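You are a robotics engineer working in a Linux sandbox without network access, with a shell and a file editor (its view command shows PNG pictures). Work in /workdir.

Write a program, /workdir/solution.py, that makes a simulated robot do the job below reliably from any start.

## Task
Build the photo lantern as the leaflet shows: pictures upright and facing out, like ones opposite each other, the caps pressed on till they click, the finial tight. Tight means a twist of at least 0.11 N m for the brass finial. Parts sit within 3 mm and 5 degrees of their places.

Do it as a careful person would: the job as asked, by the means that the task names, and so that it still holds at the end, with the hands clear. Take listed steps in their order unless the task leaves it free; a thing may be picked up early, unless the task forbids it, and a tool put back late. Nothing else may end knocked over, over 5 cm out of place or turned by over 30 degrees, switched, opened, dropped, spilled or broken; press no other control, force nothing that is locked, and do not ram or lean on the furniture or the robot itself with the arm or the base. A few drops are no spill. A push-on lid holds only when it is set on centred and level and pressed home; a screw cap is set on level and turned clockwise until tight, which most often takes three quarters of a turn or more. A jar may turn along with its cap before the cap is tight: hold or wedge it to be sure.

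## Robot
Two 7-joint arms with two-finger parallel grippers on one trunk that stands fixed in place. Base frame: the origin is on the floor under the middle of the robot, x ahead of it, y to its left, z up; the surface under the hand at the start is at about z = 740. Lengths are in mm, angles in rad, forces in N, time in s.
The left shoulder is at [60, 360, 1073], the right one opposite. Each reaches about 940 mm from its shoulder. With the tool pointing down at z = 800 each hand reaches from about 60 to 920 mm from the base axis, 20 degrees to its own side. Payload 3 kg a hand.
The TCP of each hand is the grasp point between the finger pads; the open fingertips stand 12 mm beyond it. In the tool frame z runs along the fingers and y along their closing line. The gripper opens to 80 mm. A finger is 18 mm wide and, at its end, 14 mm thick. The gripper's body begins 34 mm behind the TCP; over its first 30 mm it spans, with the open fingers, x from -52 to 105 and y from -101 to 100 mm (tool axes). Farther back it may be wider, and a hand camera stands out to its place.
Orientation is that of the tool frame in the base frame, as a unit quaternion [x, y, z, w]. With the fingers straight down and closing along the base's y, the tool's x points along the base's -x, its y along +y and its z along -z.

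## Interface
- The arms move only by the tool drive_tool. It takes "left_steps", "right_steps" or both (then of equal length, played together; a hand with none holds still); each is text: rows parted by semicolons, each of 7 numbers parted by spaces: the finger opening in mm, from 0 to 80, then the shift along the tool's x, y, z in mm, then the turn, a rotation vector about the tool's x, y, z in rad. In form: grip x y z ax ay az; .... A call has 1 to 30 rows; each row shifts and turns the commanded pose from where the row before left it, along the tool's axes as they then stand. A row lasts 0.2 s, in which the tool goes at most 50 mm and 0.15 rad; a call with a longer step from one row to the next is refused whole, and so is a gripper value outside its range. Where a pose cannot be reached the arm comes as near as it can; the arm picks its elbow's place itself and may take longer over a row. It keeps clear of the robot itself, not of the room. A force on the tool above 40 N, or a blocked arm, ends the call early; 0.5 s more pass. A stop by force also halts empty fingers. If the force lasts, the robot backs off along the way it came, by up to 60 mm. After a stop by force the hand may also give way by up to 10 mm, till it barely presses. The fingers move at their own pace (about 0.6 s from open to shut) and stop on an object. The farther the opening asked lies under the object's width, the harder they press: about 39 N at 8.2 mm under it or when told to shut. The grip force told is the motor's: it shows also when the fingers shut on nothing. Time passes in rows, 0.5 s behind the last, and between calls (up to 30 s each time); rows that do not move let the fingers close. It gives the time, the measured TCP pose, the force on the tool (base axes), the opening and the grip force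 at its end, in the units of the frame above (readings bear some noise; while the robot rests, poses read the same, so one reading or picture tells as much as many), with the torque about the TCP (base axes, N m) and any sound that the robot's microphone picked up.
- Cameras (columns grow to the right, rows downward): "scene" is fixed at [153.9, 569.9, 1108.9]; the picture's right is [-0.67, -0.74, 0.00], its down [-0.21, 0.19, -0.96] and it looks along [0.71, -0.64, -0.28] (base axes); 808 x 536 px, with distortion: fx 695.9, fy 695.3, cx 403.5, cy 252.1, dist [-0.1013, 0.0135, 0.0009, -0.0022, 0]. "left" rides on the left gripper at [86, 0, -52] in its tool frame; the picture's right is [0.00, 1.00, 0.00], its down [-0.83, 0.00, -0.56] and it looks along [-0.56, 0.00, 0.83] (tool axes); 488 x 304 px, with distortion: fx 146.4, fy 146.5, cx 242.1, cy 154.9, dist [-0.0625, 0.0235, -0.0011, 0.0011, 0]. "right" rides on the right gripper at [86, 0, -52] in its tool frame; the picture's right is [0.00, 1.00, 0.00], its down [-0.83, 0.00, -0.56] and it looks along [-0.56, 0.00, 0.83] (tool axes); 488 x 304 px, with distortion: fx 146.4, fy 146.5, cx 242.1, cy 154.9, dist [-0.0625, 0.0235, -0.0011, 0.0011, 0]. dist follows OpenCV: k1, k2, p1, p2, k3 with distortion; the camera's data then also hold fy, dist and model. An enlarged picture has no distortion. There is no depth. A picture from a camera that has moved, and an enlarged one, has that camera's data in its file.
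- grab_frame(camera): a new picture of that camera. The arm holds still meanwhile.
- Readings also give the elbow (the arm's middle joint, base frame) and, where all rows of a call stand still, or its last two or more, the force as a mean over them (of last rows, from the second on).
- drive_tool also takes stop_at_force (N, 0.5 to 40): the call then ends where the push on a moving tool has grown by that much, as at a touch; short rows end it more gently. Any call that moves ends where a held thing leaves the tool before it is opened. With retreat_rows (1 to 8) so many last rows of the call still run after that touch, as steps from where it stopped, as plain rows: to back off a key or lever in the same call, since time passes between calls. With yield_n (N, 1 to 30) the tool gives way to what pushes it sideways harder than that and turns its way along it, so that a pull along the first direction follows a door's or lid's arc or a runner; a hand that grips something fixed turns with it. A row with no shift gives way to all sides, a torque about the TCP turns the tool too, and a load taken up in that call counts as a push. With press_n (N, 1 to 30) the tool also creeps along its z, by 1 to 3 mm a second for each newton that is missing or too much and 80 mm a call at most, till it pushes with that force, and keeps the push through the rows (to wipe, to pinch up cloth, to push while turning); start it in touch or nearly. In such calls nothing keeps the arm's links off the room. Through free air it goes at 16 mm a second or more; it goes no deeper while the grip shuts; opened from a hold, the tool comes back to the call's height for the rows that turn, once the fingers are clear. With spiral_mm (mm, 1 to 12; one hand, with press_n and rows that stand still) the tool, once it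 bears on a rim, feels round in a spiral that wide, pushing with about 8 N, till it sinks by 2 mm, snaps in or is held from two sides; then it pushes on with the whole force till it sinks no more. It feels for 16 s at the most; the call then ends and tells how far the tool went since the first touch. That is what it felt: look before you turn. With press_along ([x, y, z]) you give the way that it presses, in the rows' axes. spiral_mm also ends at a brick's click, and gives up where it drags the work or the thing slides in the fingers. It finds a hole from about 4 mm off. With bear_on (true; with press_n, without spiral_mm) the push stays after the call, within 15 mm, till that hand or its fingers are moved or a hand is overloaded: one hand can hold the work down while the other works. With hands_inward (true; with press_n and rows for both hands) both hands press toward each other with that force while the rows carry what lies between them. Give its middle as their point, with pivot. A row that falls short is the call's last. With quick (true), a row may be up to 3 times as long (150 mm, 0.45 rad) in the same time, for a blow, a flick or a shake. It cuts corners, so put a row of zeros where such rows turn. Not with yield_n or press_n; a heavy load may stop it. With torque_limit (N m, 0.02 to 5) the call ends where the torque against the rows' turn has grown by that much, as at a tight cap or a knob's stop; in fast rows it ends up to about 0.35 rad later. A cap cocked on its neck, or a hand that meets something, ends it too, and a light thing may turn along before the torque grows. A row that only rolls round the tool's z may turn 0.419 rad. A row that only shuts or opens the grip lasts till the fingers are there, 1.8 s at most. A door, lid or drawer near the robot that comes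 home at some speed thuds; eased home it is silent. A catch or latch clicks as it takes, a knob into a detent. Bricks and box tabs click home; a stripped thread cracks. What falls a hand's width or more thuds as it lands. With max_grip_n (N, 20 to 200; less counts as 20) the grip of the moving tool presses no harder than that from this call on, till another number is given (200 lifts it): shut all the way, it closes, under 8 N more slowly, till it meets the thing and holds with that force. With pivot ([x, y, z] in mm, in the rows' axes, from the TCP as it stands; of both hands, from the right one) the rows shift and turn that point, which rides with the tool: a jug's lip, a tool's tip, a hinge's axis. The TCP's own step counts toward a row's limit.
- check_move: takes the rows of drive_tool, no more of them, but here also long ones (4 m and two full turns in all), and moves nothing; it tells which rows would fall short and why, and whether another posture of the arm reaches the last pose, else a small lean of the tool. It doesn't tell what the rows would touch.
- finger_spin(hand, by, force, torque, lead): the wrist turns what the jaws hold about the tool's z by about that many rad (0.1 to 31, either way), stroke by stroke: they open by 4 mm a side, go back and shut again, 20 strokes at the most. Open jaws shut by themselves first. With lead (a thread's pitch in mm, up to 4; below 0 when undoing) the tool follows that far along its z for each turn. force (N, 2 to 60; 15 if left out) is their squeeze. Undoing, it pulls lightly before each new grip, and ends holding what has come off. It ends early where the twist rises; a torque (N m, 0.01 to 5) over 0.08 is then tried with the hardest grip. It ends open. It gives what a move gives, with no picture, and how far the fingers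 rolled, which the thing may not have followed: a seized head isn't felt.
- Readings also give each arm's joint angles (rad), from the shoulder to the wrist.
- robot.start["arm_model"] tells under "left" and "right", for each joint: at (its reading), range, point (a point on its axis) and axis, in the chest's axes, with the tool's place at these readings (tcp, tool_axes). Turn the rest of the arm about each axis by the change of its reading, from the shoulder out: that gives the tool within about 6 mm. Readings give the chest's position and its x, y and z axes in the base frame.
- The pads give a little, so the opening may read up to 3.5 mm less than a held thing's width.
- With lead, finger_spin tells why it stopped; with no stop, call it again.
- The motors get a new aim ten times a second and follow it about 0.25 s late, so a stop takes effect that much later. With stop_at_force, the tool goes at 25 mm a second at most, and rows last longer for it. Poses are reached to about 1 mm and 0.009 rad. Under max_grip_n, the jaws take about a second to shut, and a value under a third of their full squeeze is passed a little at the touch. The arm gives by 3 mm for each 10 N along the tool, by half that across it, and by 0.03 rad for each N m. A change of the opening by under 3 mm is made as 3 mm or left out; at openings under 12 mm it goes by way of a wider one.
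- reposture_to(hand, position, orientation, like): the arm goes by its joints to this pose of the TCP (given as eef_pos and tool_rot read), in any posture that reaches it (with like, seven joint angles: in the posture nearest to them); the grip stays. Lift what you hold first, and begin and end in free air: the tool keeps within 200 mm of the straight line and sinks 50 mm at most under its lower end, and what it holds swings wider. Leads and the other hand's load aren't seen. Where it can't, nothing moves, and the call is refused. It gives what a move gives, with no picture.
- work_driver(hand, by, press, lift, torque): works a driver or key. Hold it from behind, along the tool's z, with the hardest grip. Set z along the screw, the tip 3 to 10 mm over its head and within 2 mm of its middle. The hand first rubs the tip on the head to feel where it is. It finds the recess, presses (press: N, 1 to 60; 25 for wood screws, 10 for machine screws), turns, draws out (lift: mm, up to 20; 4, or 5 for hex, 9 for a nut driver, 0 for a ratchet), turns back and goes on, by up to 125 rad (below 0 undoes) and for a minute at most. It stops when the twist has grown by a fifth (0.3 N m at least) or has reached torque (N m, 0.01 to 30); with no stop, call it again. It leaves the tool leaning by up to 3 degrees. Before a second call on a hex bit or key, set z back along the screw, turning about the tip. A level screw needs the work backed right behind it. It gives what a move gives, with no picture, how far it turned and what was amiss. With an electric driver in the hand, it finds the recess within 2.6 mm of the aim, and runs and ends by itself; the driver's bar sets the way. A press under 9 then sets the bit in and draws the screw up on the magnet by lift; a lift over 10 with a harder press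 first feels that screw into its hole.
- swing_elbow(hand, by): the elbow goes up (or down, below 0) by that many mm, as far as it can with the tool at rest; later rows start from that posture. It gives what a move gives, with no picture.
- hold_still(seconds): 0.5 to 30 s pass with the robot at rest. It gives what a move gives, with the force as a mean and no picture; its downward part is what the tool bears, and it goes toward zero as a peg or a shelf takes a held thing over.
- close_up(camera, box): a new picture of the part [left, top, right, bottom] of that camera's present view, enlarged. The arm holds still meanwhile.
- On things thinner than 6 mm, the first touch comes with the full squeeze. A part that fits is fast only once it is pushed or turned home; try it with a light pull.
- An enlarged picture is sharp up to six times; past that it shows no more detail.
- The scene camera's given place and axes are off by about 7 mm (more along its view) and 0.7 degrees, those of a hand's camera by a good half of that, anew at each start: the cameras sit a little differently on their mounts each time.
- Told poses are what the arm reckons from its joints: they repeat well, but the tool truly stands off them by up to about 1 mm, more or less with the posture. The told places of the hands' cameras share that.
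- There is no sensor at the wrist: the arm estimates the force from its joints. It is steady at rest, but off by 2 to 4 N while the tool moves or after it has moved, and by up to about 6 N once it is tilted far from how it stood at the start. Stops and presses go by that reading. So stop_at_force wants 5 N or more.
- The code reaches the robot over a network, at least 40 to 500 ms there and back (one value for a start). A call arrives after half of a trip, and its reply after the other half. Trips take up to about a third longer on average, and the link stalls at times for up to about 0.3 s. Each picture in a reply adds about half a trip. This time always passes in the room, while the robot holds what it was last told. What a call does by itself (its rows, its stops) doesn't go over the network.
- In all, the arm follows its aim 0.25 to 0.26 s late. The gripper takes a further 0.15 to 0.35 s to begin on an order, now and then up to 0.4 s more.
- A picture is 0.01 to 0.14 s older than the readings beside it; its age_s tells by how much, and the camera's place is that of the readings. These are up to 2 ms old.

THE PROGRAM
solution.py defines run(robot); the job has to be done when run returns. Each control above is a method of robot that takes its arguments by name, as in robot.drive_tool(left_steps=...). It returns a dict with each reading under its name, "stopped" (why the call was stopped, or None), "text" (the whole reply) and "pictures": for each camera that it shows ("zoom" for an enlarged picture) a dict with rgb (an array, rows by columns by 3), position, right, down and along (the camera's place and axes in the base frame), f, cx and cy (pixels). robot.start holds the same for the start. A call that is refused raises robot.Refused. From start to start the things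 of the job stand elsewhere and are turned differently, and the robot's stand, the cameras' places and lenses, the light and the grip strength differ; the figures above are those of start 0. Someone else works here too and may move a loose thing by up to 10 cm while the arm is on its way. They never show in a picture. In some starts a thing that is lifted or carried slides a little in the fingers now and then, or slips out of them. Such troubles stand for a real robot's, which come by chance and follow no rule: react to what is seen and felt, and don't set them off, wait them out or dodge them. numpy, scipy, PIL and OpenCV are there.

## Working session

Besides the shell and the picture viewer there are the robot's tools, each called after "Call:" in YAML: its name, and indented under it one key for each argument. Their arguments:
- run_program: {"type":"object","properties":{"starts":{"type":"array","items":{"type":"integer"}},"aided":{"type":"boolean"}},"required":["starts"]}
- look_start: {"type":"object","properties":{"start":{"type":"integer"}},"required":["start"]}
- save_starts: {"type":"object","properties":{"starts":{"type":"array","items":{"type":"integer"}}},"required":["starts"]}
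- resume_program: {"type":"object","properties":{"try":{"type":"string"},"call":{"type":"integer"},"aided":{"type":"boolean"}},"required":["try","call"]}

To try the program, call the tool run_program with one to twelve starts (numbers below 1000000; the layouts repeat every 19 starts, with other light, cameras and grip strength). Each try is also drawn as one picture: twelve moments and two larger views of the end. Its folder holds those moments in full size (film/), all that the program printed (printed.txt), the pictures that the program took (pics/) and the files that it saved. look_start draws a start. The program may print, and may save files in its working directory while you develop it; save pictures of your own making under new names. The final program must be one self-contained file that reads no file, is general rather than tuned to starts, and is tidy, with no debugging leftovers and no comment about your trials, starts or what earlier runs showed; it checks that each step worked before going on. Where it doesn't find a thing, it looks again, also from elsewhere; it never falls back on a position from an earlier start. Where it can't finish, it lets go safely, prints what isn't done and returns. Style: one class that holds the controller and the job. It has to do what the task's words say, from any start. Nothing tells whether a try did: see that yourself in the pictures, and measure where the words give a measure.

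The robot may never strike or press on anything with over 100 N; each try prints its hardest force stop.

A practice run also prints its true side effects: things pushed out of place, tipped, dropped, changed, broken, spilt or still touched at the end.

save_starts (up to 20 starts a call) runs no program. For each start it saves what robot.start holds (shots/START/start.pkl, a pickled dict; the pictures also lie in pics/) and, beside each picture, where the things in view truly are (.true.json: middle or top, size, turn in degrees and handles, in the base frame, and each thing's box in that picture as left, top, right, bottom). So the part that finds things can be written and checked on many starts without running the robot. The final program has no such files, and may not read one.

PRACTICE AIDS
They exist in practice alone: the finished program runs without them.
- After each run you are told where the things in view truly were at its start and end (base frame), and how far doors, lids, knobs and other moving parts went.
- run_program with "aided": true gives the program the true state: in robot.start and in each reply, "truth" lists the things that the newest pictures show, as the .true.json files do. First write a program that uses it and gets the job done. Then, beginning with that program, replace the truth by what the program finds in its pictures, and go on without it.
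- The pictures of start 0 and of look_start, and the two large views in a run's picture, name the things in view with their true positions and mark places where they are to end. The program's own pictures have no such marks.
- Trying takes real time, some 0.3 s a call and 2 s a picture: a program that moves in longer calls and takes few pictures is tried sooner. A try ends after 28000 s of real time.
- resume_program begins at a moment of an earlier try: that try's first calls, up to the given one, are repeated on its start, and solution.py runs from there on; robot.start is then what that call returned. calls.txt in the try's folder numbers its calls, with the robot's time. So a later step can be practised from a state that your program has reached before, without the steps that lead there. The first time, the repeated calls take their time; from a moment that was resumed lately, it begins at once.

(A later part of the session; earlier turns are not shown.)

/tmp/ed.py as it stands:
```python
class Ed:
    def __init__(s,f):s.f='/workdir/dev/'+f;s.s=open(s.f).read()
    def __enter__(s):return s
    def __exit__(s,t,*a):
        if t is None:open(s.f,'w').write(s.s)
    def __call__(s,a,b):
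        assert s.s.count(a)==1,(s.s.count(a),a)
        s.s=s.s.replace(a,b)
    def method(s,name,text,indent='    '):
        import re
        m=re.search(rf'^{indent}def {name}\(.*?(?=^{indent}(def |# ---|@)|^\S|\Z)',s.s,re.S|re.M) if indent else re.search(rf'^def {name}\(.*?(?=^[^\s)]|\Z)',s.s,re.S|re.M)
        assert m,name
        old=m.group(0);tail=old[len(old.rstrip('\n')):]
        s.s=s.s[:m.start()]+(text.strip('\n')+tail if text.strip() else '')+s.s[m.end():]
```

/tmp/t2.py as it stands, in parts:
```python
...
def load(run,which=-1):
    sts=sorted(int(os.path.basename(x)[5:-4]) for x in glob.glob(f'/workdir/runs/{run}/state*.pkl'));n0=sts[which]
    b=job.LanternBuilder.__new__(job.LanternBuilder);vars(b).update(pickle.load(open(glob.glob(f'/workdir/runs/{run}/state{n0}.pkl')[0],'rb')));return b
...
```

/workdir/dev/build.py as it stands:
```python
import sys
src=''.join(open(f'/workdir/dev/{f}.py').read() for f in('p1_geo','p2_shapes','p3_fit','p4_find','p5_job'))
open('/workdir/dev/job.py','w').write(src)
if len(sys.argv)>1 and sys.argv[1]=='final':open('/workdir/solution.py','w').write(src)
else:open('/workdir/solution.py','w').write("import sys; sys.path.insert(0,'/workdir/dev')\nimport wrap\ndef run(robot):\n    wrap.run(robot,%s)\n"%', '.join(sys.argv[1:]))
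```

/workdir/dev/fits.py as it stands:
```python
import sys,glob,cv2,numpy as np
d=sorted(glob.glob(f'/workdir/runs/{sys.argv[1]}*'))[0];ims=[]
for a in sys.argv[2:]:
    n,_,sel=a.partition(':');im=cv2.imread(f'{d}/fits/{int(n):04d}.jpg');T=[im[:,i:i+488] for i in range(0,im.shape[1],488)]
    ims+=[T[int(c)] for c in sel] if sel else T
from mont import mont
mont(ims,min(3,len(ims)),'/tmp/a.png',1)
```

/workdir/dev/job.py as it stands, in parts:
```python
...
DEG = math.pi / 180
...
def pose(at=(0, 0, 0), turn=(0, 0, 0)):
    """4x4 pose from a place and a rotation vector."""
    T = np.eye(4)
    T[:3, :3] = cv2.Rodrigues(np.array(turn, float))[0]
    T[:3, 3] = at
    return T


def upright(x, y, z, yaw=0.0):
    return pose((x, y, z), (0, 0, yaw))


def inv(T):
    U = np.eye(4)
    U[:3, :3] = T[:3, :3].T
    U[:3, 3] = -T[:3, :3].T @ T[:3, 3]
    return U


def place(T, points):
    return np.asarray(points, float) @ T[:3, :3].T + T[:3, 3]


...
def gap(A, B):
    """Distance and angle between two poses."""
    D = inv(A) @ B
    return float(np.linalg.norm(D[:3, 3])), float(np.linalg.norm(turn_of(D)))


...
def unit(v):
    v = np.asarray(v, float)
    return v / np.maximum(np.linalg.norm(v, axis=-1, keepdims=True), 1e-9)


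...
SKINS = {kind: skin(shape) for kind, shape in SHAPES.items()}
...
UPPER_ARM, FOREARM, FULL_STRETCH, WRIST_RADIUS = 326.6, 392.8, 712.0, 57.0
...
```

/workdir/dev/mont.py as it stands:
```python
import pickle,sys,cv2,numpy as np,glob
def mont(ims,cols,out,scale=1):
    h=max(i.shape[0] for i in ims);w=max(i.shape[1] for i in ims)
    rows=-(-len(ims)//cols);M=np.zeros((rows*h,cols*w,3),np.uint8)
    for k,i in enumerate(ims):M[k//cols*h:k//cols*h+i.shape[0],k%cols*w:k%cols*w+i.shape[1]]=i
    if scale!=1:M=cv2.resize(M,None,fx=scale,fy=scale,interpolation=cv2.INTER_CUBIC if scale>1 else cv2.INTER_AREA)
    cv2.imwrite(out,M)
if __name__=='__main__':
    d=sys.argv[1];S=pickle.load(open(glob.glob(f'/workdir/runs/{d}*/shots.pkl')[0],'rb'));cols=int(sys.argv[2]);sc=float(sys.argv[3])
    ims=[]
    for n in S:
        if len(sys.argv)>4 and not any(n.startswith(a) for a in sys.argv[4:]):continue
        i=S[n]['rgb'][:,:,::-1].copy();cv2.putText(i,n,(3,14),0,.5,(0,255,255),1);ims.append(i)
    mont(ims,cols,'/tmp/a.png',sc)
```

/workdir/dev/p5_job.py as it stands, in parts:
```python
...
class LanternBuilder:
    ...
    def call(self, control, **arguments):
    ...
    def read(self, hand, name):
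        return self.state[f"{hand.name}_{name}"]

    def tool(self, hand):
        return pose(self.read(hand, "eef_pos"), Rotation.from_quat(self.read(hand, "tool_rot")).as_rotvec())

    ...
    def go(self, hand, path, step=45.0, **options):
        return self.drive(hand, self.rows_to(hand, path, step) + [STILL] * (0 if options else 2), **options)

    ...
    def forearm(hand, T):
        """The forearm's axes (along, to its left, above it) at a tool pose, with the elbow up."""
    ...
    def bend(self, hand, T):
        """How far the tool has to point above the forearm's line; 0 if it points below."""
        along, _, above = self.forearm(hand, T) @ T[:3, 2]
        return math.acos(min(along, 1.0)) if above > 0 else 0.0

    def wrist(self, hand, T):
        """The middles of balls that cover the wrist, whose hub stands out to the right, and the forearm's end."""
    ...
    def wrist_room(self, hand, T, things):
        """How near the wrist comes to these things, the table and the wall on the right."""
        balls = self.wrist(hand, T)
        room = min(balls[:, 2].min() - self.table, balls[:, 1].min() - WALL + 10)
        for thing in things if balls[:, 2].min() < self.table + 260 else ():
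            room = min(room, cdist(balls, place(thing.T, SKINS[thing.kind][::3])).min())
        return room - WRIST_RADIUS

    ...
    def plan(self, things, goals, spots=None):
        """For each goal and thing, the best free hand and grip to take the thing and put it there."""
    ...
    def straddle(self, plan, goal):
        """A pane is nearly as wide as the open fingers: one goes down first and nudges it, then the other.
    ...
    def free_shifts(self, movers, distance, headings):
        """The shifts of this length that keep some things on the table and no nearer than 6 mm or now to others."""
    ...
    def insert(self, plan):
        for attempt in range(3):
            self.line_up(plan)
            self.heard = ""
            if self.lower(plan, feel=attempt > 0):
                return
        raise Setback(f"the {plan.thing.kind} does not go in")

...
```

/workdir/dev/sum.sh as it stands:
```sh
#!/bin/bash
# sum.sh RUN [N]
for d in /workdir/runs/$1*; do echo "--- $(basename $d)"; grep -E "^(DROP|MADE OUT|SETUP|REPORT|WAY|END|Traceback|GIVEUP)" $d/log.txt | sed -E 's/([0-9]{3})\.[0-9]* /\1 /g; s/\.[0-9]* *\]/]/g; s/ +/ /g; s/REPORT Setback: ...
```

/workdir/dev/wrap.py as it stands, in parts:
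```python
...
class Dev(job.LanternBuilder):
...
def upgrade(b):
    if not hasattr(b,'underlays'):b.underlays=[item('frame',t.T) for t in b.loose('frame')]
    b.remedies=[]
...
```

View /tmp/a.png

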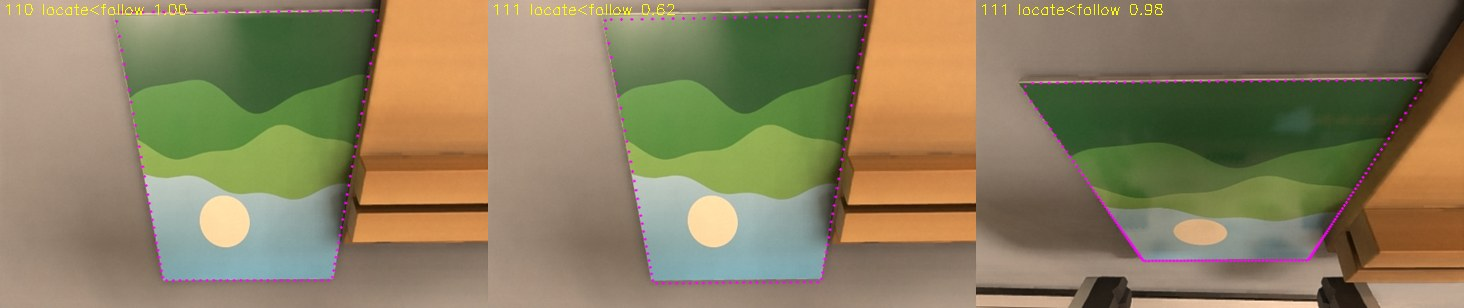

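```bash
cd /workdir/dev && cat kin.py | head -50; cat > /tmp/t6.py <<'E'
import sys;sys.path.insert(0,'/workdir/dev')
from wrap import *
class L:
    n=0
    def log(s,*a):print('   ',*a,flush=True)
b=Dev.__new__(Dev);vars(b).update(pickle.load(open('/workdir/runs/039_start101/setup818.pkl','rb')));b.robot=L();upgrade(b)
f=open(open('/workdir/runs/039_start101/rec.txt').read(),'rb');st=pickle.load(f)
while True:
    n,nm,k,r=pickle.load(f)
    if n==823:break
b.state=r;h=b.hands[0];T=b.tool(h);print(T,r['left_joint angles'],r['left_elbow']);print(b.wrist(h,T),b.forearm(h,T),b.bend(h,T)/DEG,b.wrist_room(h,T,b.things));print(r['text'][:300])
m=st['arm_model']['left'];q=np.array(r['left_joint angles'])-m['at'];X=np.eye(4);C=np.array(st['chest position'])
for p,a,d in zip(m['point'],m['axis'],q):
    print(place(X,p)+C,X[:3,:3]@a)
    X=X@pose(p,np.array(a)*d)@pose(-np.array(p))
E
python3 /tmp/t6.py
```

```text
import numpy as np, pickle
from scipy.spatial.transform import Rotation as Ro
class Kin:
    def __init__(s,m,chest=(0,0,1073)):
        s.q0=np.array(m['at']);s.rng=np.array(m['range']);s.P=np.array(m['point'])+chest
        s.A=np.array(m['axis']);s.A/=np.linalg.norm(s.A,axis=1)[:,None]
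        s.t=np.array(m['tcp'])+chest;s.R=Ro.from_matrix(np.array(m['tool_axes']).T).as_matrix()
    def fk(s,q):
        R=np.eye(3);t=np.zeros(3);ax=[];pt=[]
        for i in range(7):
            a=R@s.A[i];p=R@s.P[i]+t;ax.append(a);pt.append(p)
            Q=Ro.from_rotvec(a*(q[i]-s.q0[i])).as_matrix()
            R=Q@R;t=Q@(t-p)+p
        return R@s.t+t,R@s.R,np.array(ax),np.array(pt)
    def ik(s,p,R,q):
        q=np.array(q,float)
        for it in range(150):
            t,Rr,ax,pt=s.fk(q)
            e=np.r_[p-t,300*Ro.from_matrix(R@Rr.T).as_rotvec()]
            if np.linalg.norm(e)<0.2:break
            J=np.vstack([np.cross(ax,t-pt).T,300*ax.T])
            dq=J.T@np.linalg.solve(J@J.T+100*np.eye(6),e)
            dq*=min(1,0.25/abs(dq).max())
            q=np.clip(q+dq,s.rng[:,0],s.rng[:,1])
        return q,np.linalg.norm(e)
def ori(yaw,tilt):
    # yaw deg about z from default; tilt>0: fingers point away from the camera side
    return Ro.from_euler('z',yaw,degrees=True).as_matrix()@np.diag([-1.,1,-1])@Ro.from_euler('y',-tilt,degrees=True).as_matrix()
if __name__=='__main__':
    d=pickle.load(open('/workdir/shots/0/start.pkl','rb'))
    k=Kin(d['arm_model']['right'])
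    print(ori(0,20)[:,2])
    for name,p in [('post far',(906,-63,835)),('post',(868,-92,835)),('post',(857,-4,835)),('post up',(906,-63,900)),('rod',(817,-43,950)),('rod',(817,-43,840)),('base',(766,2,770)),('base',(766,45,940)),('rodL',(811,53,950)),('rodLn',(715,50,950))]:
        out=[]
        for tilt in range(0,61,5):
            q,e=k.ik(np.array(p,float),ori(0,tilt),k.q0)
            out.append(f'{q[3]:.2f}' if e<1 else f'-{e:.0f}-')
        print(name,p,' '.join(out))
[[  0.82   0.02   0.58 864.5 ]
 [  0.    -1.     0.03 105.8 ]
 [  0.58  -0.02  -0.82 768.3 ]
 [  0.     0.     0.     1.  ]] [0.319, 1.229, -0.042, 1.079, -0.592, 0.304, -2.293] [370.0, 260.9, 1100.8]
[[745.32 100.44 937.47]
 [707.28 175.95 913.06]
 [679.52 155.43 892.85]
 [651.76 134.91 872.64]
 [614.57 159.15 928.81]
 [591.27 193.65 995.08]] [[ 0.68 -0.24 -0.69]
 [ 0.33  0.94  0.  ]
 [ 0.66 -0.23  0.72]] 0.0 16.536692753058716
t: 1322.1
left_eef_pos: [864.5, 105.8, 768.3]
left_tool_rot: [0.953, 0.005, 0.302, -0.012]
left_wrist_force: [-2.7, 2.6, 0.8]
left_ft_torque: [-0.37, 0.04, -0.32]
left_width: 80.2
left_grip_force: 0.0
left_joint angles: [0.319, 1.229, -0.042, 1.079, -0.592, 0.304, -2.293]
left_elbow: [370.0, 260.9, 
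[  60.  360. 1073.] [ 0.  0. -1.]
[  60.  360. 1073.] [0.31 0.95 0.  ]
[ 342.72  266.65 1178.9 ] [-0.89  0.3  -0.34]
[ 370.07  261.25 1101.27] [0.3  0.95 0.04]
[696.48 166.62 904.45] [-0.71  0.2   0.67]
[696.48 166.62 904.45] [0.6  0.66 0.45]
[806.87 103.77 848.96] [-0.57 -0.03  0.82]
```

```bash
cd /workdir/dev && cat > /tmp/e1.py <<'E'
import sys;sys.path.insert(0,'/tmp')
from ed import Ed
with Ed('p5_job.py') as e:
    e('''                for aside, depth, roll in ((3, -6, 0.06), (3, 1.9, 0.06), (-1.3, 1.9, 0.06), (-1.2, 1.9, 0), (-1.2, 5, 0))]
        if not self.go(hand, path[:1], 12, stop_at_force=9):
            self.go(hand, path[1:], 1.2, stop_at_force=7)
''','''                for aside, depth, roll in ((3, -6, 0.06), (3, 1.5, 0.06), (-1.3, 1.5, 0.06), (-1.2, 1.5, 0), (-1.2, 6, 0))]
        for leg, step, force in ((path[:1], 12, 9), (path[1:4], 1.2, 13), (path[4:], 1.2, 7)):
            if self.go(hand, leg, step, stop_at_force=force):
                break
''')
    e('''            room = min(room, cdist(balls, place(thing.T, SKINS[thing.kind][::3])).min())
''','''            room = min(room, cdist(balls, place(thing.T, SKINS[thing.kind][::3])).min() - 12)
''')
E
python3 /tmp/e1.py && python3 build.py "'039_start101',896-896+699" >/dev/null; grep -n "====" ../runs/039_start101/log.txt;  python3 build.py "{101:('033',699,'hills'),106:('033',518,'post'),104:('033',149,'tube'),116:('033',149,'tube'),15:('033',981,'cap')}"; (timeout 1500 python3 virt.py 0 job > /tmp/virt0b.txt 2>&1;timeout 1500 python3 virt.py 1 job > /tmp/virt1b.txt 2>&1) > /dev/null 2>&1 &
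```

```text
1:==== hills call 699 real 0 cpu 1
151:==== hills call 807 real 163 cpu 30
189:==== hills call 840 real 201 cpu 35
228:==== hills call 874 real 238 cpu 40
```

Call:
resume_program:
  try: "033_start101"
  call: 699

```text
start 101: the program ran to its end; ended at 1683 s after 332 calls; force stops 0; side effects: none; picture: runs/040_start101/film.png
truly, at the start (base frame, mm): lantern base middle [707.0, 35.0, 804.0], turned -97.0 degrees; battery tea light middle [680.0, 176.0, 760.0], turned -168.0 degrees; diffuser tube middle [671.0, 267.0, 775.0], turned -169.0 degrees; top frame middle [680.0, -286.0, 752.0], turned -99.0 degrees; lantern roof middle [721.0, -162.0, 766.0], turned -84.0 degrees; corner post middle [827.0, -78.0, 798.0], turned -84.0 degrees; dog picture pane middle [742.0, 308.0, 791.0], turned -89.0 degrees; corner post middle [833.0, -134.0, 798.0], turned -84.0 degrees; hills picture pane middle [745.0, 196.0, 791.0], turned -89.0 degrees; corner post middle [839.0, -190.0, 798.0], turned -84.0 degrees; dog picture pane middle [835.0, 198.0, 791.0], turned -89.0 degrees; corner post middle [845.0, -245.0, 798.0], turned -84.0 degrees; hills picture pane middle [832.0, 310.0, 791.0], turned -89.0 degrees; push cap middle [591.0, 82.0, 747.0], turned 161.0 degrees; push cap middle [596.0, 47.0, 747.0], turned 152.0 degrees; push cap middle [579.0, 4.0, 747.0], turned 161.0 degrees
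truly, at the end (base frame, mm): lantern base middle [675.0, 6.0, 804.0], turned -99.0 degrees; diffuser tube middle [676.0, 6.0, 799.0], turned 123.0 degrees; top frame middle [680.0, -286.0, 752.0], turned -99.0 degrees; lantern roof middle [721.0, -162.0, 766.0], turned -84.0 degrees; corner post middle [727.0, 44.0, 805.0], turned -97.0 degrees; dog picture pane middle [721.0, 0.0, 807.0], turned 81.0 degrees; corner post middle [624.0, -32.0, 805.0], turned -10.0 degrees; hills picture pane middle [682.0, 50.0, 807.0], turned 171.0 degrees; corner post middle [638.0, 57.0, 805.0], turned -10.0 degrees; dog picture pane middle [631.0, 13.0, 807.0], turned -98.0 degrees; corner post middle [713.0, -45.0, 805.0], turned -8.0 degrees; hills picture pane middle [669.0, -39.0, 807.0], turned -8.0 degrees; push cap middle [591.0, 82.0, 747.0], turned 161.0 degrees; push cap middle [596.0, 47.0, 747.0], turned 152.0 degrees; push cap middle [579.0, 4.0, 747.0], turned 161.0 degrees; push cap middle [590.0, -111.0, 747.0], turned 174.0 degrees
The lantern is built.
```

```bash
cd /workdir/dev && grep -E "SETUP|WAY|REPORT|MADE|straddle|leant|GIVEUP|Trace" ../runs/040_start101/log.txt | grep -v travel | cut -c1-170; diff /tmp/virt0.txt /tmp/virt0b.txt
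```

```text
MADE OUT hills at [783.29 109.45 791.3 ] call 709 hills [831.98 117.04 753.6 ] face [ 0.   -0.32  0.95] lean 90 head 2 sup 0.84 fit105 2s
SETUP none hills
SETUP push hills left at [837.28 174.78 776.96] yaw -0 tilt 10 by [  0.55 -19.99   0.  ]
MADE OUT hills at [832.52  97.05 741.5 ] call 743 hills [831.94 105.92 741.5 ] face [-0. -0.  1.] lean 90 head 1 sup 0.73 fit106 2s
SETUP none hills
WAY base [-34.47 -28.93   0.  ]
MADE OUT hills at [831.94 105.92 741.5 ] call 783 hills [832.18 105.84 741.5 ] face [-0. -0.  1.] lean 90 head 1 sup 0.74 fit109 2s
SETUP hills left cost 43.7 yaw -179 tilt -35 at [865.17 106.57 757.28] str 685 bend 0 > yaw 60 tilt -35 at [623.5  251.42 757.28] str 552 bend 0 lean 90 None (0s)
#788 t1278.4 l straddle<reach_for n1 {'stop_at_force': 9} p[866.8,105.4,770.4] F[-1.5,0.8,1.0] Mz-0.32 w80.2/0.1 q1.04,-2.25  {'the left forearm leant on something, up to
#789 t1281.1 l straddle<reach_for n18 {'stop_at_force': 13} p[869.0,106.2,770.3] F[-3.1,2.0,0.6] Mz-0.17 w80.2/0.1 q1.03,-2.25 stopped in row 9 (left hand): the arm was b
    TEXT the left forearm leant on something, up to 42 N | hardest press of base, trunk or arm so far: 42 N | stops so far: 1 | stopped in row 9 (left hand): the arm was 
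REPORT Setback: the hand does not get down to the hills. | call 789
#790 t1283.3 l back_off<back_off n7  p[868.8,105.0,789.6] F[-1.9,1.7,1.0] Mz-0.22 w80.2/0.0 q1.07,-2.26  {'the left forearm leant on something, up to 6 N': '', 'hardest p
MADE OUT hills at [831.03 105.8  741.59] call 817 hills [832.17 105.82 741.5 ] face [0. 0. 1.] lean 90 head 1 sup 0.74 fit112 2s
SETUP hills left cost 51.9 yaw -179 tilt -35 at [865.16 106.53 757.28] str 685 bend 0 > yaw 60 tilt -35 at [623.5  251.42 757.28] str 552 bend 0 lean 90 None (0s)
#822 t1337.3 l straddle<reach_for n1 {'stop_at_force': 9} p[866.0,104.3,767.1] F[-2.2,1.8,1.3] Mz-0.32 w80.2/0.2 q1.03,-2.24  {'the left forearm leant on something, up to
#823 t1341.1 l straddle<reach_for n14 {'stop_at_force': 13} p[864.7,107.3,757.1] F[-2.6,2.6,3.3] Mz-0.26 w79.8/0.0 q1.05,-2.24  {'the left forearm leant on something, up 
#824 t1342.8 l straddle<reach_for n4 {'stop_at_force': 7} p[865.0,107.1,756.5] F[-3.6,3.1,8.4] Mz-0.44 w79.8/0.1 q1.04,-2.25  {'hardest press of base, trunk or arm so far
REPORT Setback: the fingers missed the hills. | call 825
MADE OUT hills at [831.58 105.89 741.63] call 854 hills [828.82  73.99 741.5 ] face [-0.  0.  1.] lean 90 head -6 sup 0.79 fit115 2s
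SETUP hills left cost 40.4 yaw -6 tilt 5 at [796.01  77.54 754.94] str 694 bend 0 > yaw -120 tilt 5 at [656.5  308.58 754.94] str 530 bend 0 lean 90 None (0s)
#862 t1414.7 l straddle<reach_for n1 {'stop_at_force': 9} p[796.2,81.2,763.4] F[-3.2,2.6,1.1] Mz-0.11 w80.2/0.1 q1.06,0.21  {'hardest press of base, trunk or arm so far':
#863 t1418.4 l straddle<reach_for n14 {'stop_at_force': 13} p[796.1,76.5,755.1] F[-2.0,2.3,3.4] Mz0.04 w79.8/0.0 q1.00,0.26  {'hardest press of base, trunk or arm so far'
#864 t1420.3 l straddle<reach_for n5 {'stop_at_force': 7} p[796.3,76.6,754.5] F[-3.6,2.0,8.0] Mz0.02 w79.8/0.0 q1.01,0.25  {'hardest press of base, trunk or arm so far': 
REPORT Setback: the fingers missed the hills. | call 865
MADE OUT hills at [828.41  74.28 741.74] call 894 hills [828.59  48.91 741.5 ] face [-0.  0.  1.] lean 90 head -0 sup 0.76 fit118 2s
SETUP hills left cost 42.0 yaw -180 tilt -10 at [811.59  49.04 755.59] str 705 bend 0 > yaw 60 tilt -10 at [648.5  294.72 755.59] str 531 bend 0 lean 90 None (0s)
#899 t1475.8 l straddle<reach_for n1 {'stop_at_force': 9} p[810.1,45.9,764.3] F[-2.3,2.8,1.9] Mz-0.14 w80.2/0.0 q0.81,-2.58  {'hardest press of base, trunk or arm so far'
#900 t1479.5 l straddle<reach_for n14 {'stop_at_force': 13} p[811.2,51.0,754.0] F[0.6,1.7,3.2] Mz-0.15 w80.2/0.1 q0.88,-2.60  {'hardest press of base, trunk or arm so far
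#901 t1481.3 l straddle<reach_for n4 {'stop_at_force': 7} p[811.0,50.5,753.9] F[-0.8,2.1,1.4] Mz-0.07 w79.8/0.1 q0.87,-2.60 stopped in row 4 (left hand): the force on the
MADE OUT hills at [640.53 279.74 741.72] call 922 hills [640.94 279.61 741.5 ] face [-0. -0.  1.] lean 90 head -120 sup 0.77 fit120 1s
SETUP hills left cost 6.3 yaw -120 tilt -50 at [632.34 264.95 756.99] str 490 bend 0 > yaw 2 tilt 40 at [814.3  309.05 808.52] str 579 bend 11 lean 90 rack (0s)
#929 t1541.9 l straddle<reach_for n1 {'stop_at_force': 9} p[635.5,262.2,764.1] F[-1.1,0.3,1.8] Mz-0.08 w80.2/0.0 q2.00,-0.79  {'hardest press of base, trunk or arm so far
#930 t1545.4 l straddle<reach_for n13 {'stop_at_force': 13} p[631.3,265.7,755.6] F[0.1,0.5,2.0] Mz-0.06 w80.2/0.0 q2.03,-0.67  {'hardest press of base, trunk or arm so fa
#931 t1547.2 l straddle<reach_for n4 {'stop_at_force': 7} p[631.5,265.3,755.1] F[-1.3,0.7,3.6] Mz-0.11 w80.2/0.0 q2.03,-0.67 stopped in row 4 (left hand): the force on th
MADE OUT hills at [829.87 309.41 791.93] call 983 hills [830.04 309.5  791.53] face [-1.   -0.02 -0.  ] lean 0 head 99 sup 0.82 fit126 1s
REPORT The lantern is built. | call 1031
```

```bash
cd /workdir/dev && cat > /tmp/t7.py <<'E'
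import sys,re;sys.path.insert(0,'/workdir/dev')
from wrap import *
for d in sorted(glob.glob('/workdir/runs/0[234]*_start*')):
    try:L=open(d+'/log.txt').read().split('\n')
    except:continue
    N=[int(l.split()[0][1:]) for i,l in enumerate(L) if 'set_grip<grasp' in l and any('straddle' in x for x in L[max(i-4,0):i])]
    if not N:continue
    try:f=open(open(d+'/rec.txt').read(),'rb')
    except:continue
    pickle.load(f);R={}
    while True:
        try:n,nm,k,r=pickle.load(f)
        except EOFError:break
        if n+1 in N or n in N:R[n]=(k,{a:b for a,b in r.items() if a!='pictures'})
    for n in N:
        h='left' if 'left_steps' in R[n][0] else 'right';r=R[n-1][1]
        T=pose(r[h+'_eef_pos'],Rotation.from_quat(r[h+'_tool_rot']).as_rotvec())
        z=[min(place(T,(x,s*40,11.5))[2] for x in(-9,9)) for s in(1,-1)]
        print(d[14:],n,'tilt',round(math.asin(-T[2,0])/DEG),'tips',np.round(z,1),'F',r[h+'_wrist_force'][2],'M',round(np.array(r[h+'_ft_torque'])@T[:3,0],2),'->',R[n][1][h+'_width'],R[n][1][h+'_wrist_force'][2])
E
python3 /tmp/t7.py; diff /tmp/virt0.txt /tmp/virt0b.txt
```

```text
032_start106 499 tilt 25 tips [776.9 747.2] F 0.8 M 0.13 -> 78.0 1.0
032_start106 524 tilt -44 tips [740.7 740.7] F 0.0 M 0.05 -> 77.8 0.1
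032_start116 432 tilt 16 tips [751.5 743.8] F -0.2 M -0.09 -> 77.9 0.0
032_start116 486 tilt -5 tips [741.  740.9] F 6.4 M -0.37 -> 77.9 6.2
032_start119 543 tilt 21 tips [747.9 747.5] F -1.4 M -0.13 -> 78.0 -1.0
032_start119 566 tilt -45 tips [740.6 740.6] F -1.9 M 0.12 -> 77.9 -2.8
032_start15 602 tilt 20 tips [761.5 760.3] F 2.1 M 0.06 -> 78.0 1.4
032_start15 627 tilt -46 tips [741.1 741.1] F -0.4 M -0.22 -> 77.9 -0.8
033_start119 512 tilt 1 tips [759.6 759.1] F 0.1 M -0.1 -> 78.0 0.2
033_start119 537 tilt -51 tips [740.6 740.7] F -2.4 M 0.16 -> 77.9 -2.3
040_start101 825 tilt -35 tips [742.4 741.4] F 8.4 M -0.74 -> 0.0 9.9
040_start101 865 tilt 5 tips [741.9 742.6] F 8.0 M 0.57 -> 0.0 10.0
040_start101 902 tilt -10 tips [741. 741.] F 1.4 M -0.24 -> 77.9 0.5
040_start101 932 tilt -50 tips [740.8 740.9] F 3.6 M -0.1 -> 77.9 3.2
```

```bash
cd /workdir/dev && cat > /tmp/t8.py <<'E'
import sys,re;sys.path.insert(0,'/workdir/dev')
from wrap import *
from job import UPPER_ARM,FOREARM
def axes_for(hand,hub):
    away=hub-hand.shoulder;length=np.linalg.norm(away)
    corner=np.clip((length**2+FOREARM**2-UPPER_ARM**2)/(2*length*FOREARM),-1,1)
    pitch=math.asin(away[2]/length)-math.acos(corner)-12*DEG
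    return (upright(0,0,0,math.atan2(away[1],away[0]))@pose(turn=(0,-pitch,0)))[:3,:3].T
def model(hand,T,n):
    f=T[:3,2];j=T[:3,3]-207*f;a=j-hand.shoulder;hub=j-88*unit(a-(a@f)*f)
    for _ in range(n):
        axes=axes_for(hand,hub);_,l,ab=axes@f
        aside=unit(np.array([0,ab,-l])@axes)*(-1 if ab>abs(l) else 1);hub=j-88*np.cross(aside,f)
    return hub+80*aside
E=[]
for d in ['040_start101','039_start101','033_start106','033_start15']:
    f=open(open('/workdir/runs/'+d+'/rec.txt').read(),'rb');st=pickle.load(f)
    while True:
        try:n,nm,k,r=pickle.load(f)
        except EOFError:break
        for h in('left','right'):
            if h+'_steps' not in k:continue
            T=pose(r[h+'_eef_pos'],Rotation.from_quat(r[h+'_tool_rot']).as_rotvec())
            if T[2,3]>830:continue
            m=st['arm_model'][h];q=np.array(r[h+'_joint angles'])-m['at'];X=np.eye(4);C=np.array(st['chest position']);P=[]
            for p,a,dd in zip(m['point'],m['axis'],q):
                P.append((place(X,p)+C,X[:3,:3]@a));X=X@pose(p,np.array(a)*dd)@pose(-np.array(p))
            hand=Record(shoulder=P[1][0]);true=P[5][0]-80*P[5][1]
            if min(place(np.eye(4),true)[2],999)<960:
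                e=[np.linalg.norm(model(hand,T,i)-true) for i in(1,2,3,6)];E.append(e)
                if max(e)>15:print(d,n,h,np.round(e),np.round(r[h+'_joint angles'],2),(model(hand,T,3)-true).round(),'leant' in r['text'])
print(len(E),np.mean(E,axis=0),np.percentile(E,90,axis=0))
E
python3 /tmp/t8.py | tail -50
```

```text
040_start101 788 left [19.  7.  6.  1.] [ 0.32  1.24 -0.03  1.04 -0.66  0.36 -2.25] [1. 6. 1.] True
040_start101 789 left [20.  6.  7.  2.] [ 0.32  1.24 -0.03  1.03 -0.66  0.36 -2.25] [1. 7. 0.] True
040_start101 790 left [18.  7.  5.  1.] [ 0.31  1.19 -0.02  1.08 -0.66  0.36 -2.26] [1. 5. 1.] True
040_start101 820 left [15. 13.  2.  4.] [ 0.26  1.23  0.04  1.08 -0.69  0.32 -2.25] [0. 2. 0.] False
040_start101 822 left [16.  9.  4.  1.] [ 0.3   1.24  0.01  1.03 -0.7   0.37 -2.24] [1. 4. 0.] True
040_start101 823 left [16. 15.  3.  5.] [ 0.26  1.26  0.04  1.05 -0.69  0.3  -2.24] [0. 3. 0.] True
040_start101 824 left [16. 15.  3.  5.] [ 0.26  1.26  0.04  1.04 -0.69  0.3  -2.25] [0. 3. 1.] False
040_start101 825 left [17. 14.  3.  4.] [ 0.26  1.26  0.04  1.04 -0.7   0.31 -2.25] [0. 3. 0.] False
040_start101 826 left [17. 14.  3.  4.] [ 0.26  1.26  0.04  1.04 -0.7   0.31 -2.24] [1. 3. 1.] False
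040_start101 827 left [14. 15.  1.  6.] [ 0.26  1.22  0.05  1.08 -0.7   0.31 -2.25] [-0.  1.  0.] False
040_start101 927 left [35.  4. 13. 11.] [ 0.8   0.74 -0.49  2.05 -1.09  0.62 -0.68] [ 6.  6. 10.] False
040_start101 929 left [34.  7. 14. 12.] [ 0.77  0.76 -0.45  2.   -1.03  0.67 -0.79] [ 7.  7. 10.] False
040_start101 930 left [36.  5. 13. 12.] [ 0.79  0.78 -0.48  2.03 -1.09  0.61 -0.67] [ 7.  6. 10.] False
040_start101 931 left [36.  5. 14. 12.] [ 0.79  0.78 -0.48  2.03 -1.09  0.61 -0.67] [ 7.  6. 10.] False
040_start101 932 left [36.  5. 14. 12.] [ 0.79  0.78 -0.48  2.03 -1.09  0.61 -0.67] [ 7.  6. 10.] False
040_start101 933 left [35.  5. 13. 11.] [ 0.8   0.73 -0.49  2.05 -1.09  0.63 -0.69] [ 6.  5. 10.] False
040_start101 945 left [ 10.  38. 230.  42.] [ 0.21  0.86 -0.09  1.74  0.39 -0.15 -0.21] [ 56. 217.  51.] False
040_start101 946 left [ 10.  38. 229.  42.] [ 0.21  0.86 -0.09  1.74  0.39 -0.15 -0.21] [ 56. 216.  51.] False
040_start101 954 left [ 10.  38. 230.  42.] [ 0.21  0.86 -0.09  1.74  0.39 -0.16 -0.21] [ 57. 217.  52.] False
040_start101 955 left [ 10.  38. 230.  42.] [ 0.21  0.86 -0.09  1.74  0.39 -0.16 -0.21] [ 57. 217.  52.] False
040_start101 963 left [  6.  31. 233.  34.] [ 0.19  0.86 -0.08  1.74  0.38 -0.16 -0.21] [ 66. 215.  58.] False
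040_start101 964 left [  1.  20.  31. 233.] [ 0.18  0.91 -0.06  1.72  0.38 -0.19 -0.21] [ 21. -14.  18.] False
040_start101 965 left [  1.  20.  31. 233.] [ 0.18  0.91 -0.06  1.72  0.38 -0.19 -0.21] [ 21. -14.  18.] False
040_start101 972 left [ 1. 19. 29. 47.] [ 0.18  0.91 -0.06  1.71  0.38 -0.19 -0.21] [ 21. -13.  17.] False
039_start101 821 left [21.  8.  8.  1.] [ 0.31  1.22 -0.03  1.09 -0.59  0.29 -2.3 ] [1. 8. 1.] False
039_start101 823 left [22.  7.  9.  2.] [ 0.32  1.23 -0.04  1.08 -0.59  0.3  -2.29] [1. 8. 2.] True
039_start101 824 left [21.  6.  8.  3.] [ 0.32  1.18 -0.03  1.12 -0.6   0.31 -2.3 ] [1. 8. 1.] False
033_start106 901 left [25. 30. 28. 29.] [ 0.76  0.71 -0.17  2.    0.48  0.29 -0.59] [-12.  25.  -5.] False
033_start106 902 left [25. 30. 28. 29.] [ 0.76  0.71 -0.17  2.    0.48  0.29 -0.59] [-12.  25.  -5.] False
033_start106 976 left [24. 20. 21. 21.] [ 0.75  0.77 -0.14  1.89  0.09  0.33  0.31] [-1. 21. -1.] False
033_start106 977 left [24. 20. 21. 21.] [ 0.75  0.77 -0.14  1.89  0.09  0.33  0.31] [-1. 21. -1.] False
033_start106 1017 right [56. 37. 44. 42.] [ 0.24  0.7   0.25  2.01 -0.01  0.24 -0.62] [-37.  25.   1.] False
033_start106 1019 right [64. 39. 50. 46.] [ 0.25  0.74  0.24  2.   -0.02  0.21 -0.62] [-41.  29.   1.] False
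033_start106 1020 right [64. 39. 50. 46.] [ 0.25  0.74  0.24  2.   -0.02  0.21 -0.62] [-41.  29.   1.] False
033_start106 1021 right [57. 37. 45. 42.] [ 0.24  0.7   0.25  2.01 -0.02  0.24 -0.62] [-37.  25.   1.] False
033_start106 1065 left [ 79.  10. 103.  19.] [ 0.38  0.55  0.07  2.31 -0.21  0.03  0.08] [ 51. -86.  23.] False
033_start106 1067 left [218.   1. 202.  11.] [ 0.39  0.61  0.05  2.29 -0.21 -0.01  0.09] [175. -87.  51.] False
033_start106 1068 left [219.   2. 202.  11.] [ 0.4   0.61  0.05  2.29 -0.21 -0.01  0.09] [176. -86.  51.] False
033_start106 1069 left [ 83.  14. 106.  20.] [ 0.38  0.55  0.07  2.31 -0.21  0.03  0.09] [ 54. -88.  24.] False
033_start106 1245 right [42. 22. 27. 26.] [-0.41  0.61  0.47  2.12  0.54  0.53 -2.06] [-3. 23. 13.] True
033_start106 1246 right [48. 25. 31. 30.] [-0.4   0.71  0.46  2.09  0.53  0.48 -2.09] [-3. 27. 16.] False
033_start106 1247 right [48. 25. 31. 30.] [-0.4   0.71  0.46  2.09  0.53  0.48 -2.09] [-3. 27. 16.] False
033_start106 1248 right [44. 23. 29. 27.] [-0.41  0.63  0.47  2.12  0.53  0.52 -2.07] [-3. 25. 14.] False
033_start106 1259 right [16. 12. 13. 13.] [ 0.05  0.6   0.09  2.16  0.02  0.31 -0.73] [-9.  9. -0.] False
033_start15 859 left [59. 40. 50. 46.] [ 0.18  0.79  0.18  1.86 -0.26  0.16 -0.  ] [ 19. -45.  14.] False
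033_start15 861 left [66. 41. 56. 49.] [ 0.19  0.84  0.17  1.83 -0.26  0.14  0.  ] [ 22. -49.  16.] False
033_start15 862 left [66. 41. 57. 49.] [ 0.19  0.84  0.16  1.83 -0.26  0.14  0.  ] [ 22. -49.  17.] False
033_start15 863 left [59. 40. 50. 46.] [ 0.18  0.79  0.18  1.86 -0.26  0.17 -0.  ] [ 19. -44.  14.] False
033_start15 864 left [59. 40. 50. 46.] [ 0.18  0.79  0.18  1.86 -0.26  0.17 -0.  ] [ 19. -44.  14.] False
82 [26.52 15.12 35.52 21.38] [58.95 38.19 97.99 46.06]
```

```bash
cd /workdir/dev && cat > /tmp/e1.py <<'E'
import sys;sys.path.insert(0,'/tmp')
from ed import Ed
with Ed('p5_job.py') as e:
    e('''    def forearm(hand, T):
        """The forearm's axes (along, to its left, above it) at a tool pose, with the elbow up."""
        fingers, away = T[:3, 2], T[:3, 3] - 207 * T[:3, 2] - hand.shoulder
        away = away - 88 * unit(away - (away @ fingers) * fingers)
''','''    def forearm(hand, T, hub=None):
        """The forearm's axes (along, to its left, above it) at a tool pose, with the elbow up."""
        fingers, away = T[:3, 2], T[:3, 3] - 207 * T[:3, 2] - hand.shoulder
        away = away - 88 * unit(away - (away @ fingers) * fingers) if hub is None else hub - hand.shoulder
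''')
    e('''        axes = self.forearm(hand, T)
        _, left, above = axes @ T[:3, 2]
        aside = unit(np.array([0, above, -left]) @ axes) * (-1 if above > abs(left) else 1)
        joint = T[:3, 3] - 207 * T[:3, 2]
        hub = joint - 88 * np.cross(aside, T[:3, 2])
''','''        joint, hub = T[:3, 3] - 207 * T[:3, 2], None
        for _ in range(2):
            axes = self.forearm(hand, T, hub)
            _, left, above = axes @ T[:3, 2]
            aside = unit(np.array([0, above, -left]) @ axes) * (-1 if above > abs(left) else 1)
            hub = joint - 88 * np.cross(aside, T[:3, 2])
''')
    e('''            stopped = self.call("drive_tool", **{hand.name + "_steps": text}, **options)["stopped"]
''','''            reply = self.call("drive_tool", **{hand.name + "_steps": text}, **options)
            stopped = reply["stopped"] or ("the arm touched something" if " leant on " in reply["text"] else None)
''')
    e.method('straddle','''    def straddle(self, plan, goal):
        """A pane is nearly as wide as the open fingers: one goes down and nudges it along while the other follows.

        Tells whether they were stopped short.
        """
        hand, T, across = plan.hand, plan.thing.T, goal[:3, 1]
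        for nudge in self.free_shifts([plan.thing], 5, math.atan2(across[1], across[0]) / DEG + np.array([0, 180])):
            across = -np.sign(nudge @ across) * across
        normal = -np.sign(T[:3, 0] @ goal[:3, 2]) * T[:3, 0]
        hinge = goal[:3, 3] + 40 * across - normal * (normal @ (goal - T)[:3, 3])
        stages = ((3, -6, 0.06), (3, 1.7, 0.06), (-1.2, 1.7, 0.06), (-3.2, 1.7, 0), (-3.6, 6, 0))
        path = [pose(hinge + aside * across - depth * normal, roll * np.cross(normal, across)) @ pose(-hinge) @ goal
                for aside, depth, roll in stages]
        for leg, step, force in ((path[:1], 12, 9), (path[1:4], 1.0, 13), (path[4:], 1.2, 7)):
            if self.go(hand, leg, step, stop_at_force=force):
                break
        depth = normal @ (goal - self.tool(hand))[:3, 3]
        plan.hold = pose(depth * normal @ goal[:3, :3]) @ inv(plan.grip)
        return depth < 0.6 or gap(self.tool(hand), goal)[1] > 0.035
''')
E
python3 /tmp/e1.py; grep -h "leant" ../runs/*/log.txt | grep -oE "the (left|right) [a-z]+ leant on [a-z ]+" | sort | uniq -c; grep -c "leant" ../runs/0[23]*/log.txt | grep -v ":0"; cat /tmp/virt0b.txt /tmp/virt1b.txt; python3 build.py "{101:('033',699,'hills'),106:('033',518,'post'),104:('033',149,'tube'),116:('033',149,'tube'),15:('033',981,'cap')}"
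```

```text
     21 the left forearm leant on something
     36 the right forearm leant on something
../runs/023_start1/log.txt:25
../runs/023_start5/log.txt:6
../runs/028_start0/log.txt:3
../runs/033_start106/log.txt:2
../runs/034_start101/log.txt:1
../runs/035_start101/log.txt:12
../runs/039_start101/log.txt:2
0 6 3 9 6 5 4 10 6 6 6 4 6 7 6 6 4 6
2 5 3 4 5 3 4 7 9 7 5 4 6 6 7 6 3 5
5 5 3 6 8 6 4 6 7 6 6 4 6 6 7 6 3 5
7 6 3 12 5 4 3 7 6 6 5 4 6 6 7 7 3 5 base[-35  20]
9 5 3 5 5 5 4 6 8 5 7 4 6 6 6 6 3 5
11 5 3 6 3 5 3 8 9 9 5 4 6 6 6 6 3 5
13 5 3 6 5 4 4 7 6 6 6 4 6 6 6 6 3 5
15 6 3 6 7 4 4 9 10 6 10 4 7 7 6 6 4 7 hills[-40   0]
17 5 3 7 4 4 3 7 6 6 5 4 7 6 6 9 3 5 hills[-40   0]
1 5 3 9 6 6 5 7 6 6 6 4 6 6 6 6 3 5
3 6 3 8 4 4 4 7 9 6 5 3 6 6 6 6 3 5 post[-35 -20]
6 6 3 6 4 5 4 7 6 6 5 3 6 6 6 6 3 5
8 5 3 11 8 5 6 7 6 6 5 4 7 6 6 6 4 8
10 6 3 4 5 4 3 7 5 5 5 3 6 6 6 6 3 5
12 6 3 6 7 4 4 8 5 6 5 4 7 6 6 6 3 6
14 6 3 6 10 5 6 7 5 5 6 4 6 6 6 6 3 5
16 6 3 8 6 4 4 10 5 9 6 4 7 7 6 6 3 6
18 5 3 8 8 5 8 6 6 5 6 4 7 6 6 7 3 5
```

Call:
resume_program:
  try: "033_start106"
  call: 518

```text
start 106: the program ran to its end; ended at 815 s after 138 calls; force stops 0; side effects: none; picture: runs/041_start106/film.png
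truly, at the start (base frame, mm): lantern base middle [720.0, 22.0, 804.0], turned -108.0 degrees; battery tea light middle [676.0, 151.0, 760.0], turned -154.0 degrees; diffuser tube middle [615.0, 251.0, 775.0], turned -164.0 degrees; top frame middle [690.0, -321.0, 752.0], turned -62.0 degrees; lantern roof middle [723.0, -132.0, 766.0], turned -85.0 degrees; corner post middle [863.0, -152.0, 798.0], turned -101.0 degrees; dog picture pane middle [764.0, 296.0, 791.0], turned -92.0 degrees; corner post middle [853.0, -207.0, 798.0], turned -101.0 degrees; hills picture pane middle [760.0, 184.0, 791.0], turned -92.0 degrees; corner post middle [842.0, -262.0, 798.0], turned -101.0 degrees; dog picture pane middle [850.0, 181.0, 791.0], turned -92.0 degrees; corner post middle [832.0, -317.0, 798.0], turned -101.0 degrees; hills picture pane middle [854.0, 293.0, 791.0], turned -92.0 degrees; push cap middle [615.0, 79.0, 747.0], turned -174.0 degrees; push cap middle [586.0, 30.0, 747.0], turned 167.0 degrees; push cap middle [599.0, -7.0, 747.0], turned -175.0 degrees
truly, at the end (base frame, mm): 
The lantern is built.
```

Call:
resume_program:
  try: "033_start104"
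  call: 149

```text
start 104: the program ran to its end; ended at 329 s after 96 calls; force stops 0; side effects: none; picture: runs/042_start104/film.png
truly, at the start (base frame, mm): lantern base middle [714.0, 14.0, 804.0], turned -75.0 degrees; battery tea light middle [700.0, 131.0, 760.0], turned 168.0 degrees; diffuser tube middle [676.0, 290.0, 775.0], turned 159.0 degrees; top frame middle [714.0, -313.0, 752.0], turned -77.0 degrees; lantern roof middle [723.0, -135.0, 766.0], turned -106.0 degrees; corner post middle [860.0, -112.0, 798.0], turned -90.0 degrees; dog picture pane middle [764.0, 341.0, 791.0], turned -93.0 degrees; corner post middle [860.0, -168.0, 798.0], turned -90.0 degrees; hills picture pane middle [757.0, 229.0, 791.0], turned -93.0 degrees; corner post middle [860.0, -224.0, 798.0], turned -90.0 degrees; dog picture pane middle [847.0, 224.0, 791.0], turned -93.0 degrees; corner post middle [860.0, -280.0, 798.0], turned -90.0 degrees; hills picture pane middle [853.0, 336.0, 791.0], turned -93.0 degrees; push cap middle [599.0, 117.0, 747.0], turned 158.0 degrees; push cap middle [594.0, 26.0, 747.0], turned -172.0 degrees; push cap middle [594.0, 80.0, 747.0], turned -168.0 degrees
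truly, at the end (base frame, mm): lantern base middle [714.0, 14.0, 804.0], turned -75.0 degrees; battery tea light middle [715.0, 14.0, 784.0], turned -177.0 degrees; diffuser tube middle [715.0, 13.0, 799.0], turned -151.0 degrees; top frame middle [714.0, -313.0, 752.0], turned -77.0 degrees; lantern roof middle [723.0, -135.0, 766.0], turned -106.0 degrees; corner post middle [860.0, -112.0, 798.0], turned -90.0 degrees; dog picture pane middle [764.0, 341.0, 791.0], turned -93.0 degrees; corner post middle [860.0, -168.0, 798.0], turned -90.0 degrees; hills picture pane middle [760.0, 229.0, 791.0], turned -93.0 degrees; corner post middle [860.0, -224.0, 798.0], turned -90.0 degrees; dog picture pane middle [850.0, 224.0, 791.0], turned -93.0 degrees; corner post middle [860.0, -280.0, 798.0], turned -90.0 degrees; hills picture pane middle [853.0, 336.0, 791.0], turned -93.0 degrees; push cap middle [599.0, 117.0, 747.0], turned 158.0 degrees; push cap middle [594.0, 26.0, 747.0], turned -172.0 degrees; push cap middle [594.0, 80.0, 747.0], turned -168.0 degrees
The lantern is built.
```

```bash
cd /workdir/dev; ./sum.sh 041; ./sum.sh 042; cat /tmp/*.drops
```

```text
--- 041_start106
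SETUP none post
WAY base [-19.15 16.07 0]
SAW post at [812 -63.08 749] #551 post [812 -63.13 749] lean 90 head 162 sup 0.72 fit67
SETUP post right cost 35.1 yaw 162 tilt -20 at [836 -71.08 755] > yaw 180 tilt -20 at [ 620 -220 755] lean 90 None
the post is not where it was. #553
SAW post at [812 -63.13 749] #577 post [812 -63.04 749 ] lean 90 head 162 sup 0.72 fit69
SETUP post right cost 35.9 yaw -18 tilt -0 at [787 -55.07 753] > yaw 60 tilt 0 at [ 620 -220 753] lean 90 None
SAW post at [ 633 -197 748 ] #596 post [ 633 -196 749] lean 90 head -120 sup 0.78 fit71
SETUP post right cost 9.5 yaw 60 tilt 30 at [ 620 -219 756] > yaw 120 tilt -60 at [ 620 -220 812] lean 0 None
SAW post at [ 624 -224 786] #616 post [ 624 -224 786] lean 0 head 117 sup 0.76 fit73
REPORT The lantern is built. #656
END real 173 cpu 23
--- 042_start104
SAW tube at [612 468 767] #172 tube [602 469 767] lean 90 head 176 sup 0.78 fit27
SETUP tube left cost 47.4 yaw -94 tilt -20 at [602 469 767] > yaw -120 tilt -20 at [620 220 767] lean 90 None
SAW tube at [620 219 767] #190 tube [620 220 767] lean 90 head 150 sup 0.83 fit29
SETUP tube left cost 9.4 yaw -30 tilt 25 at [603 229 767] > yaw -120 tilt -60 at [620 220 796] lean 5 None
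SAW tube at [619 218 777] #208 tube [618 215 775] lean 0 head -9 sup 0.80 fit31
REPORT The lantern is built. #245
END real 104 cpu 8
{15:([('light',0,.5),('post',0,.3),('cap',0,.5),('roof',0,.6),('finial',0,.5)],None),
 116:([('tube',0,.7),('post',1,.6),('frame',0,.5),('cap',1,.8),('finial',0,.8)],None),
 119:([('light',0,.8),('post',2,.2),('frame',0,.85),('cap',0,.3),('roof',0,.3)],None),
 104:([('tube',0,.4),('post',0,.8),('cap',2,.6),('roof',0,.85),('finial',0,.3)],None),
 101:([('light',0,.3),('post',3,.5),('frame',0,.7),('cap',0,.9),('finial',0,.65)],None),
 106:([('tube',0,.9),('post',1,.9),('cap',1,.4),('cap',0,.7),('roof',0,.75)],None),
 0:([],None)}
```

```bash
cd /workdir/dev && grep -E "fit6[789] " ../runs/041_start106/log.txt | cut -c1-200; python3 fits.py 041_start106 67 68
```

```text
  fit67 locate<trace 0.74 l0.76/25 l0.59/32 l0.78/18 l0.93/15 l0.92/50 l0.93/27 r0.00/0 r0.75/4 r0.29/21 r0.00/0 r0.00/0 r0.45/11 thing=[ 0.28 -0.28  0.07 -0.   -0.   11.89]
MADE OUT post at [812.23 -63.08 749.64] call 551 post [812.23 -63.13 749.65] face [ 0. -0.  1.] lean 90 head 162 sup 0.72 fit67 0s
  fit68 locate<follow 0.47 r0.47/83 thing=[-2.66 -6.92 -0.    0.    0.    1.09]
  fit69 locate<trace 0.73 l0.85/27 l0.56/32 l0.56/18 l0.87/15 l0.98/50 l1.00/27 r0.00/0 r0.75/4 r0.24/21 r0.00/0 r0.00/0 r0.09/11 thing=[ 0.44 -0.25 -0.08 -0.   -0.    8.52]
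MADE OUT post at [812.23 -63.13 749.65] call 577 post [812.26 -63.04 749.5 ] face [-0.   -0.01  1.  ] lean 90 head 162 sup 0.72 fit69 0s
```

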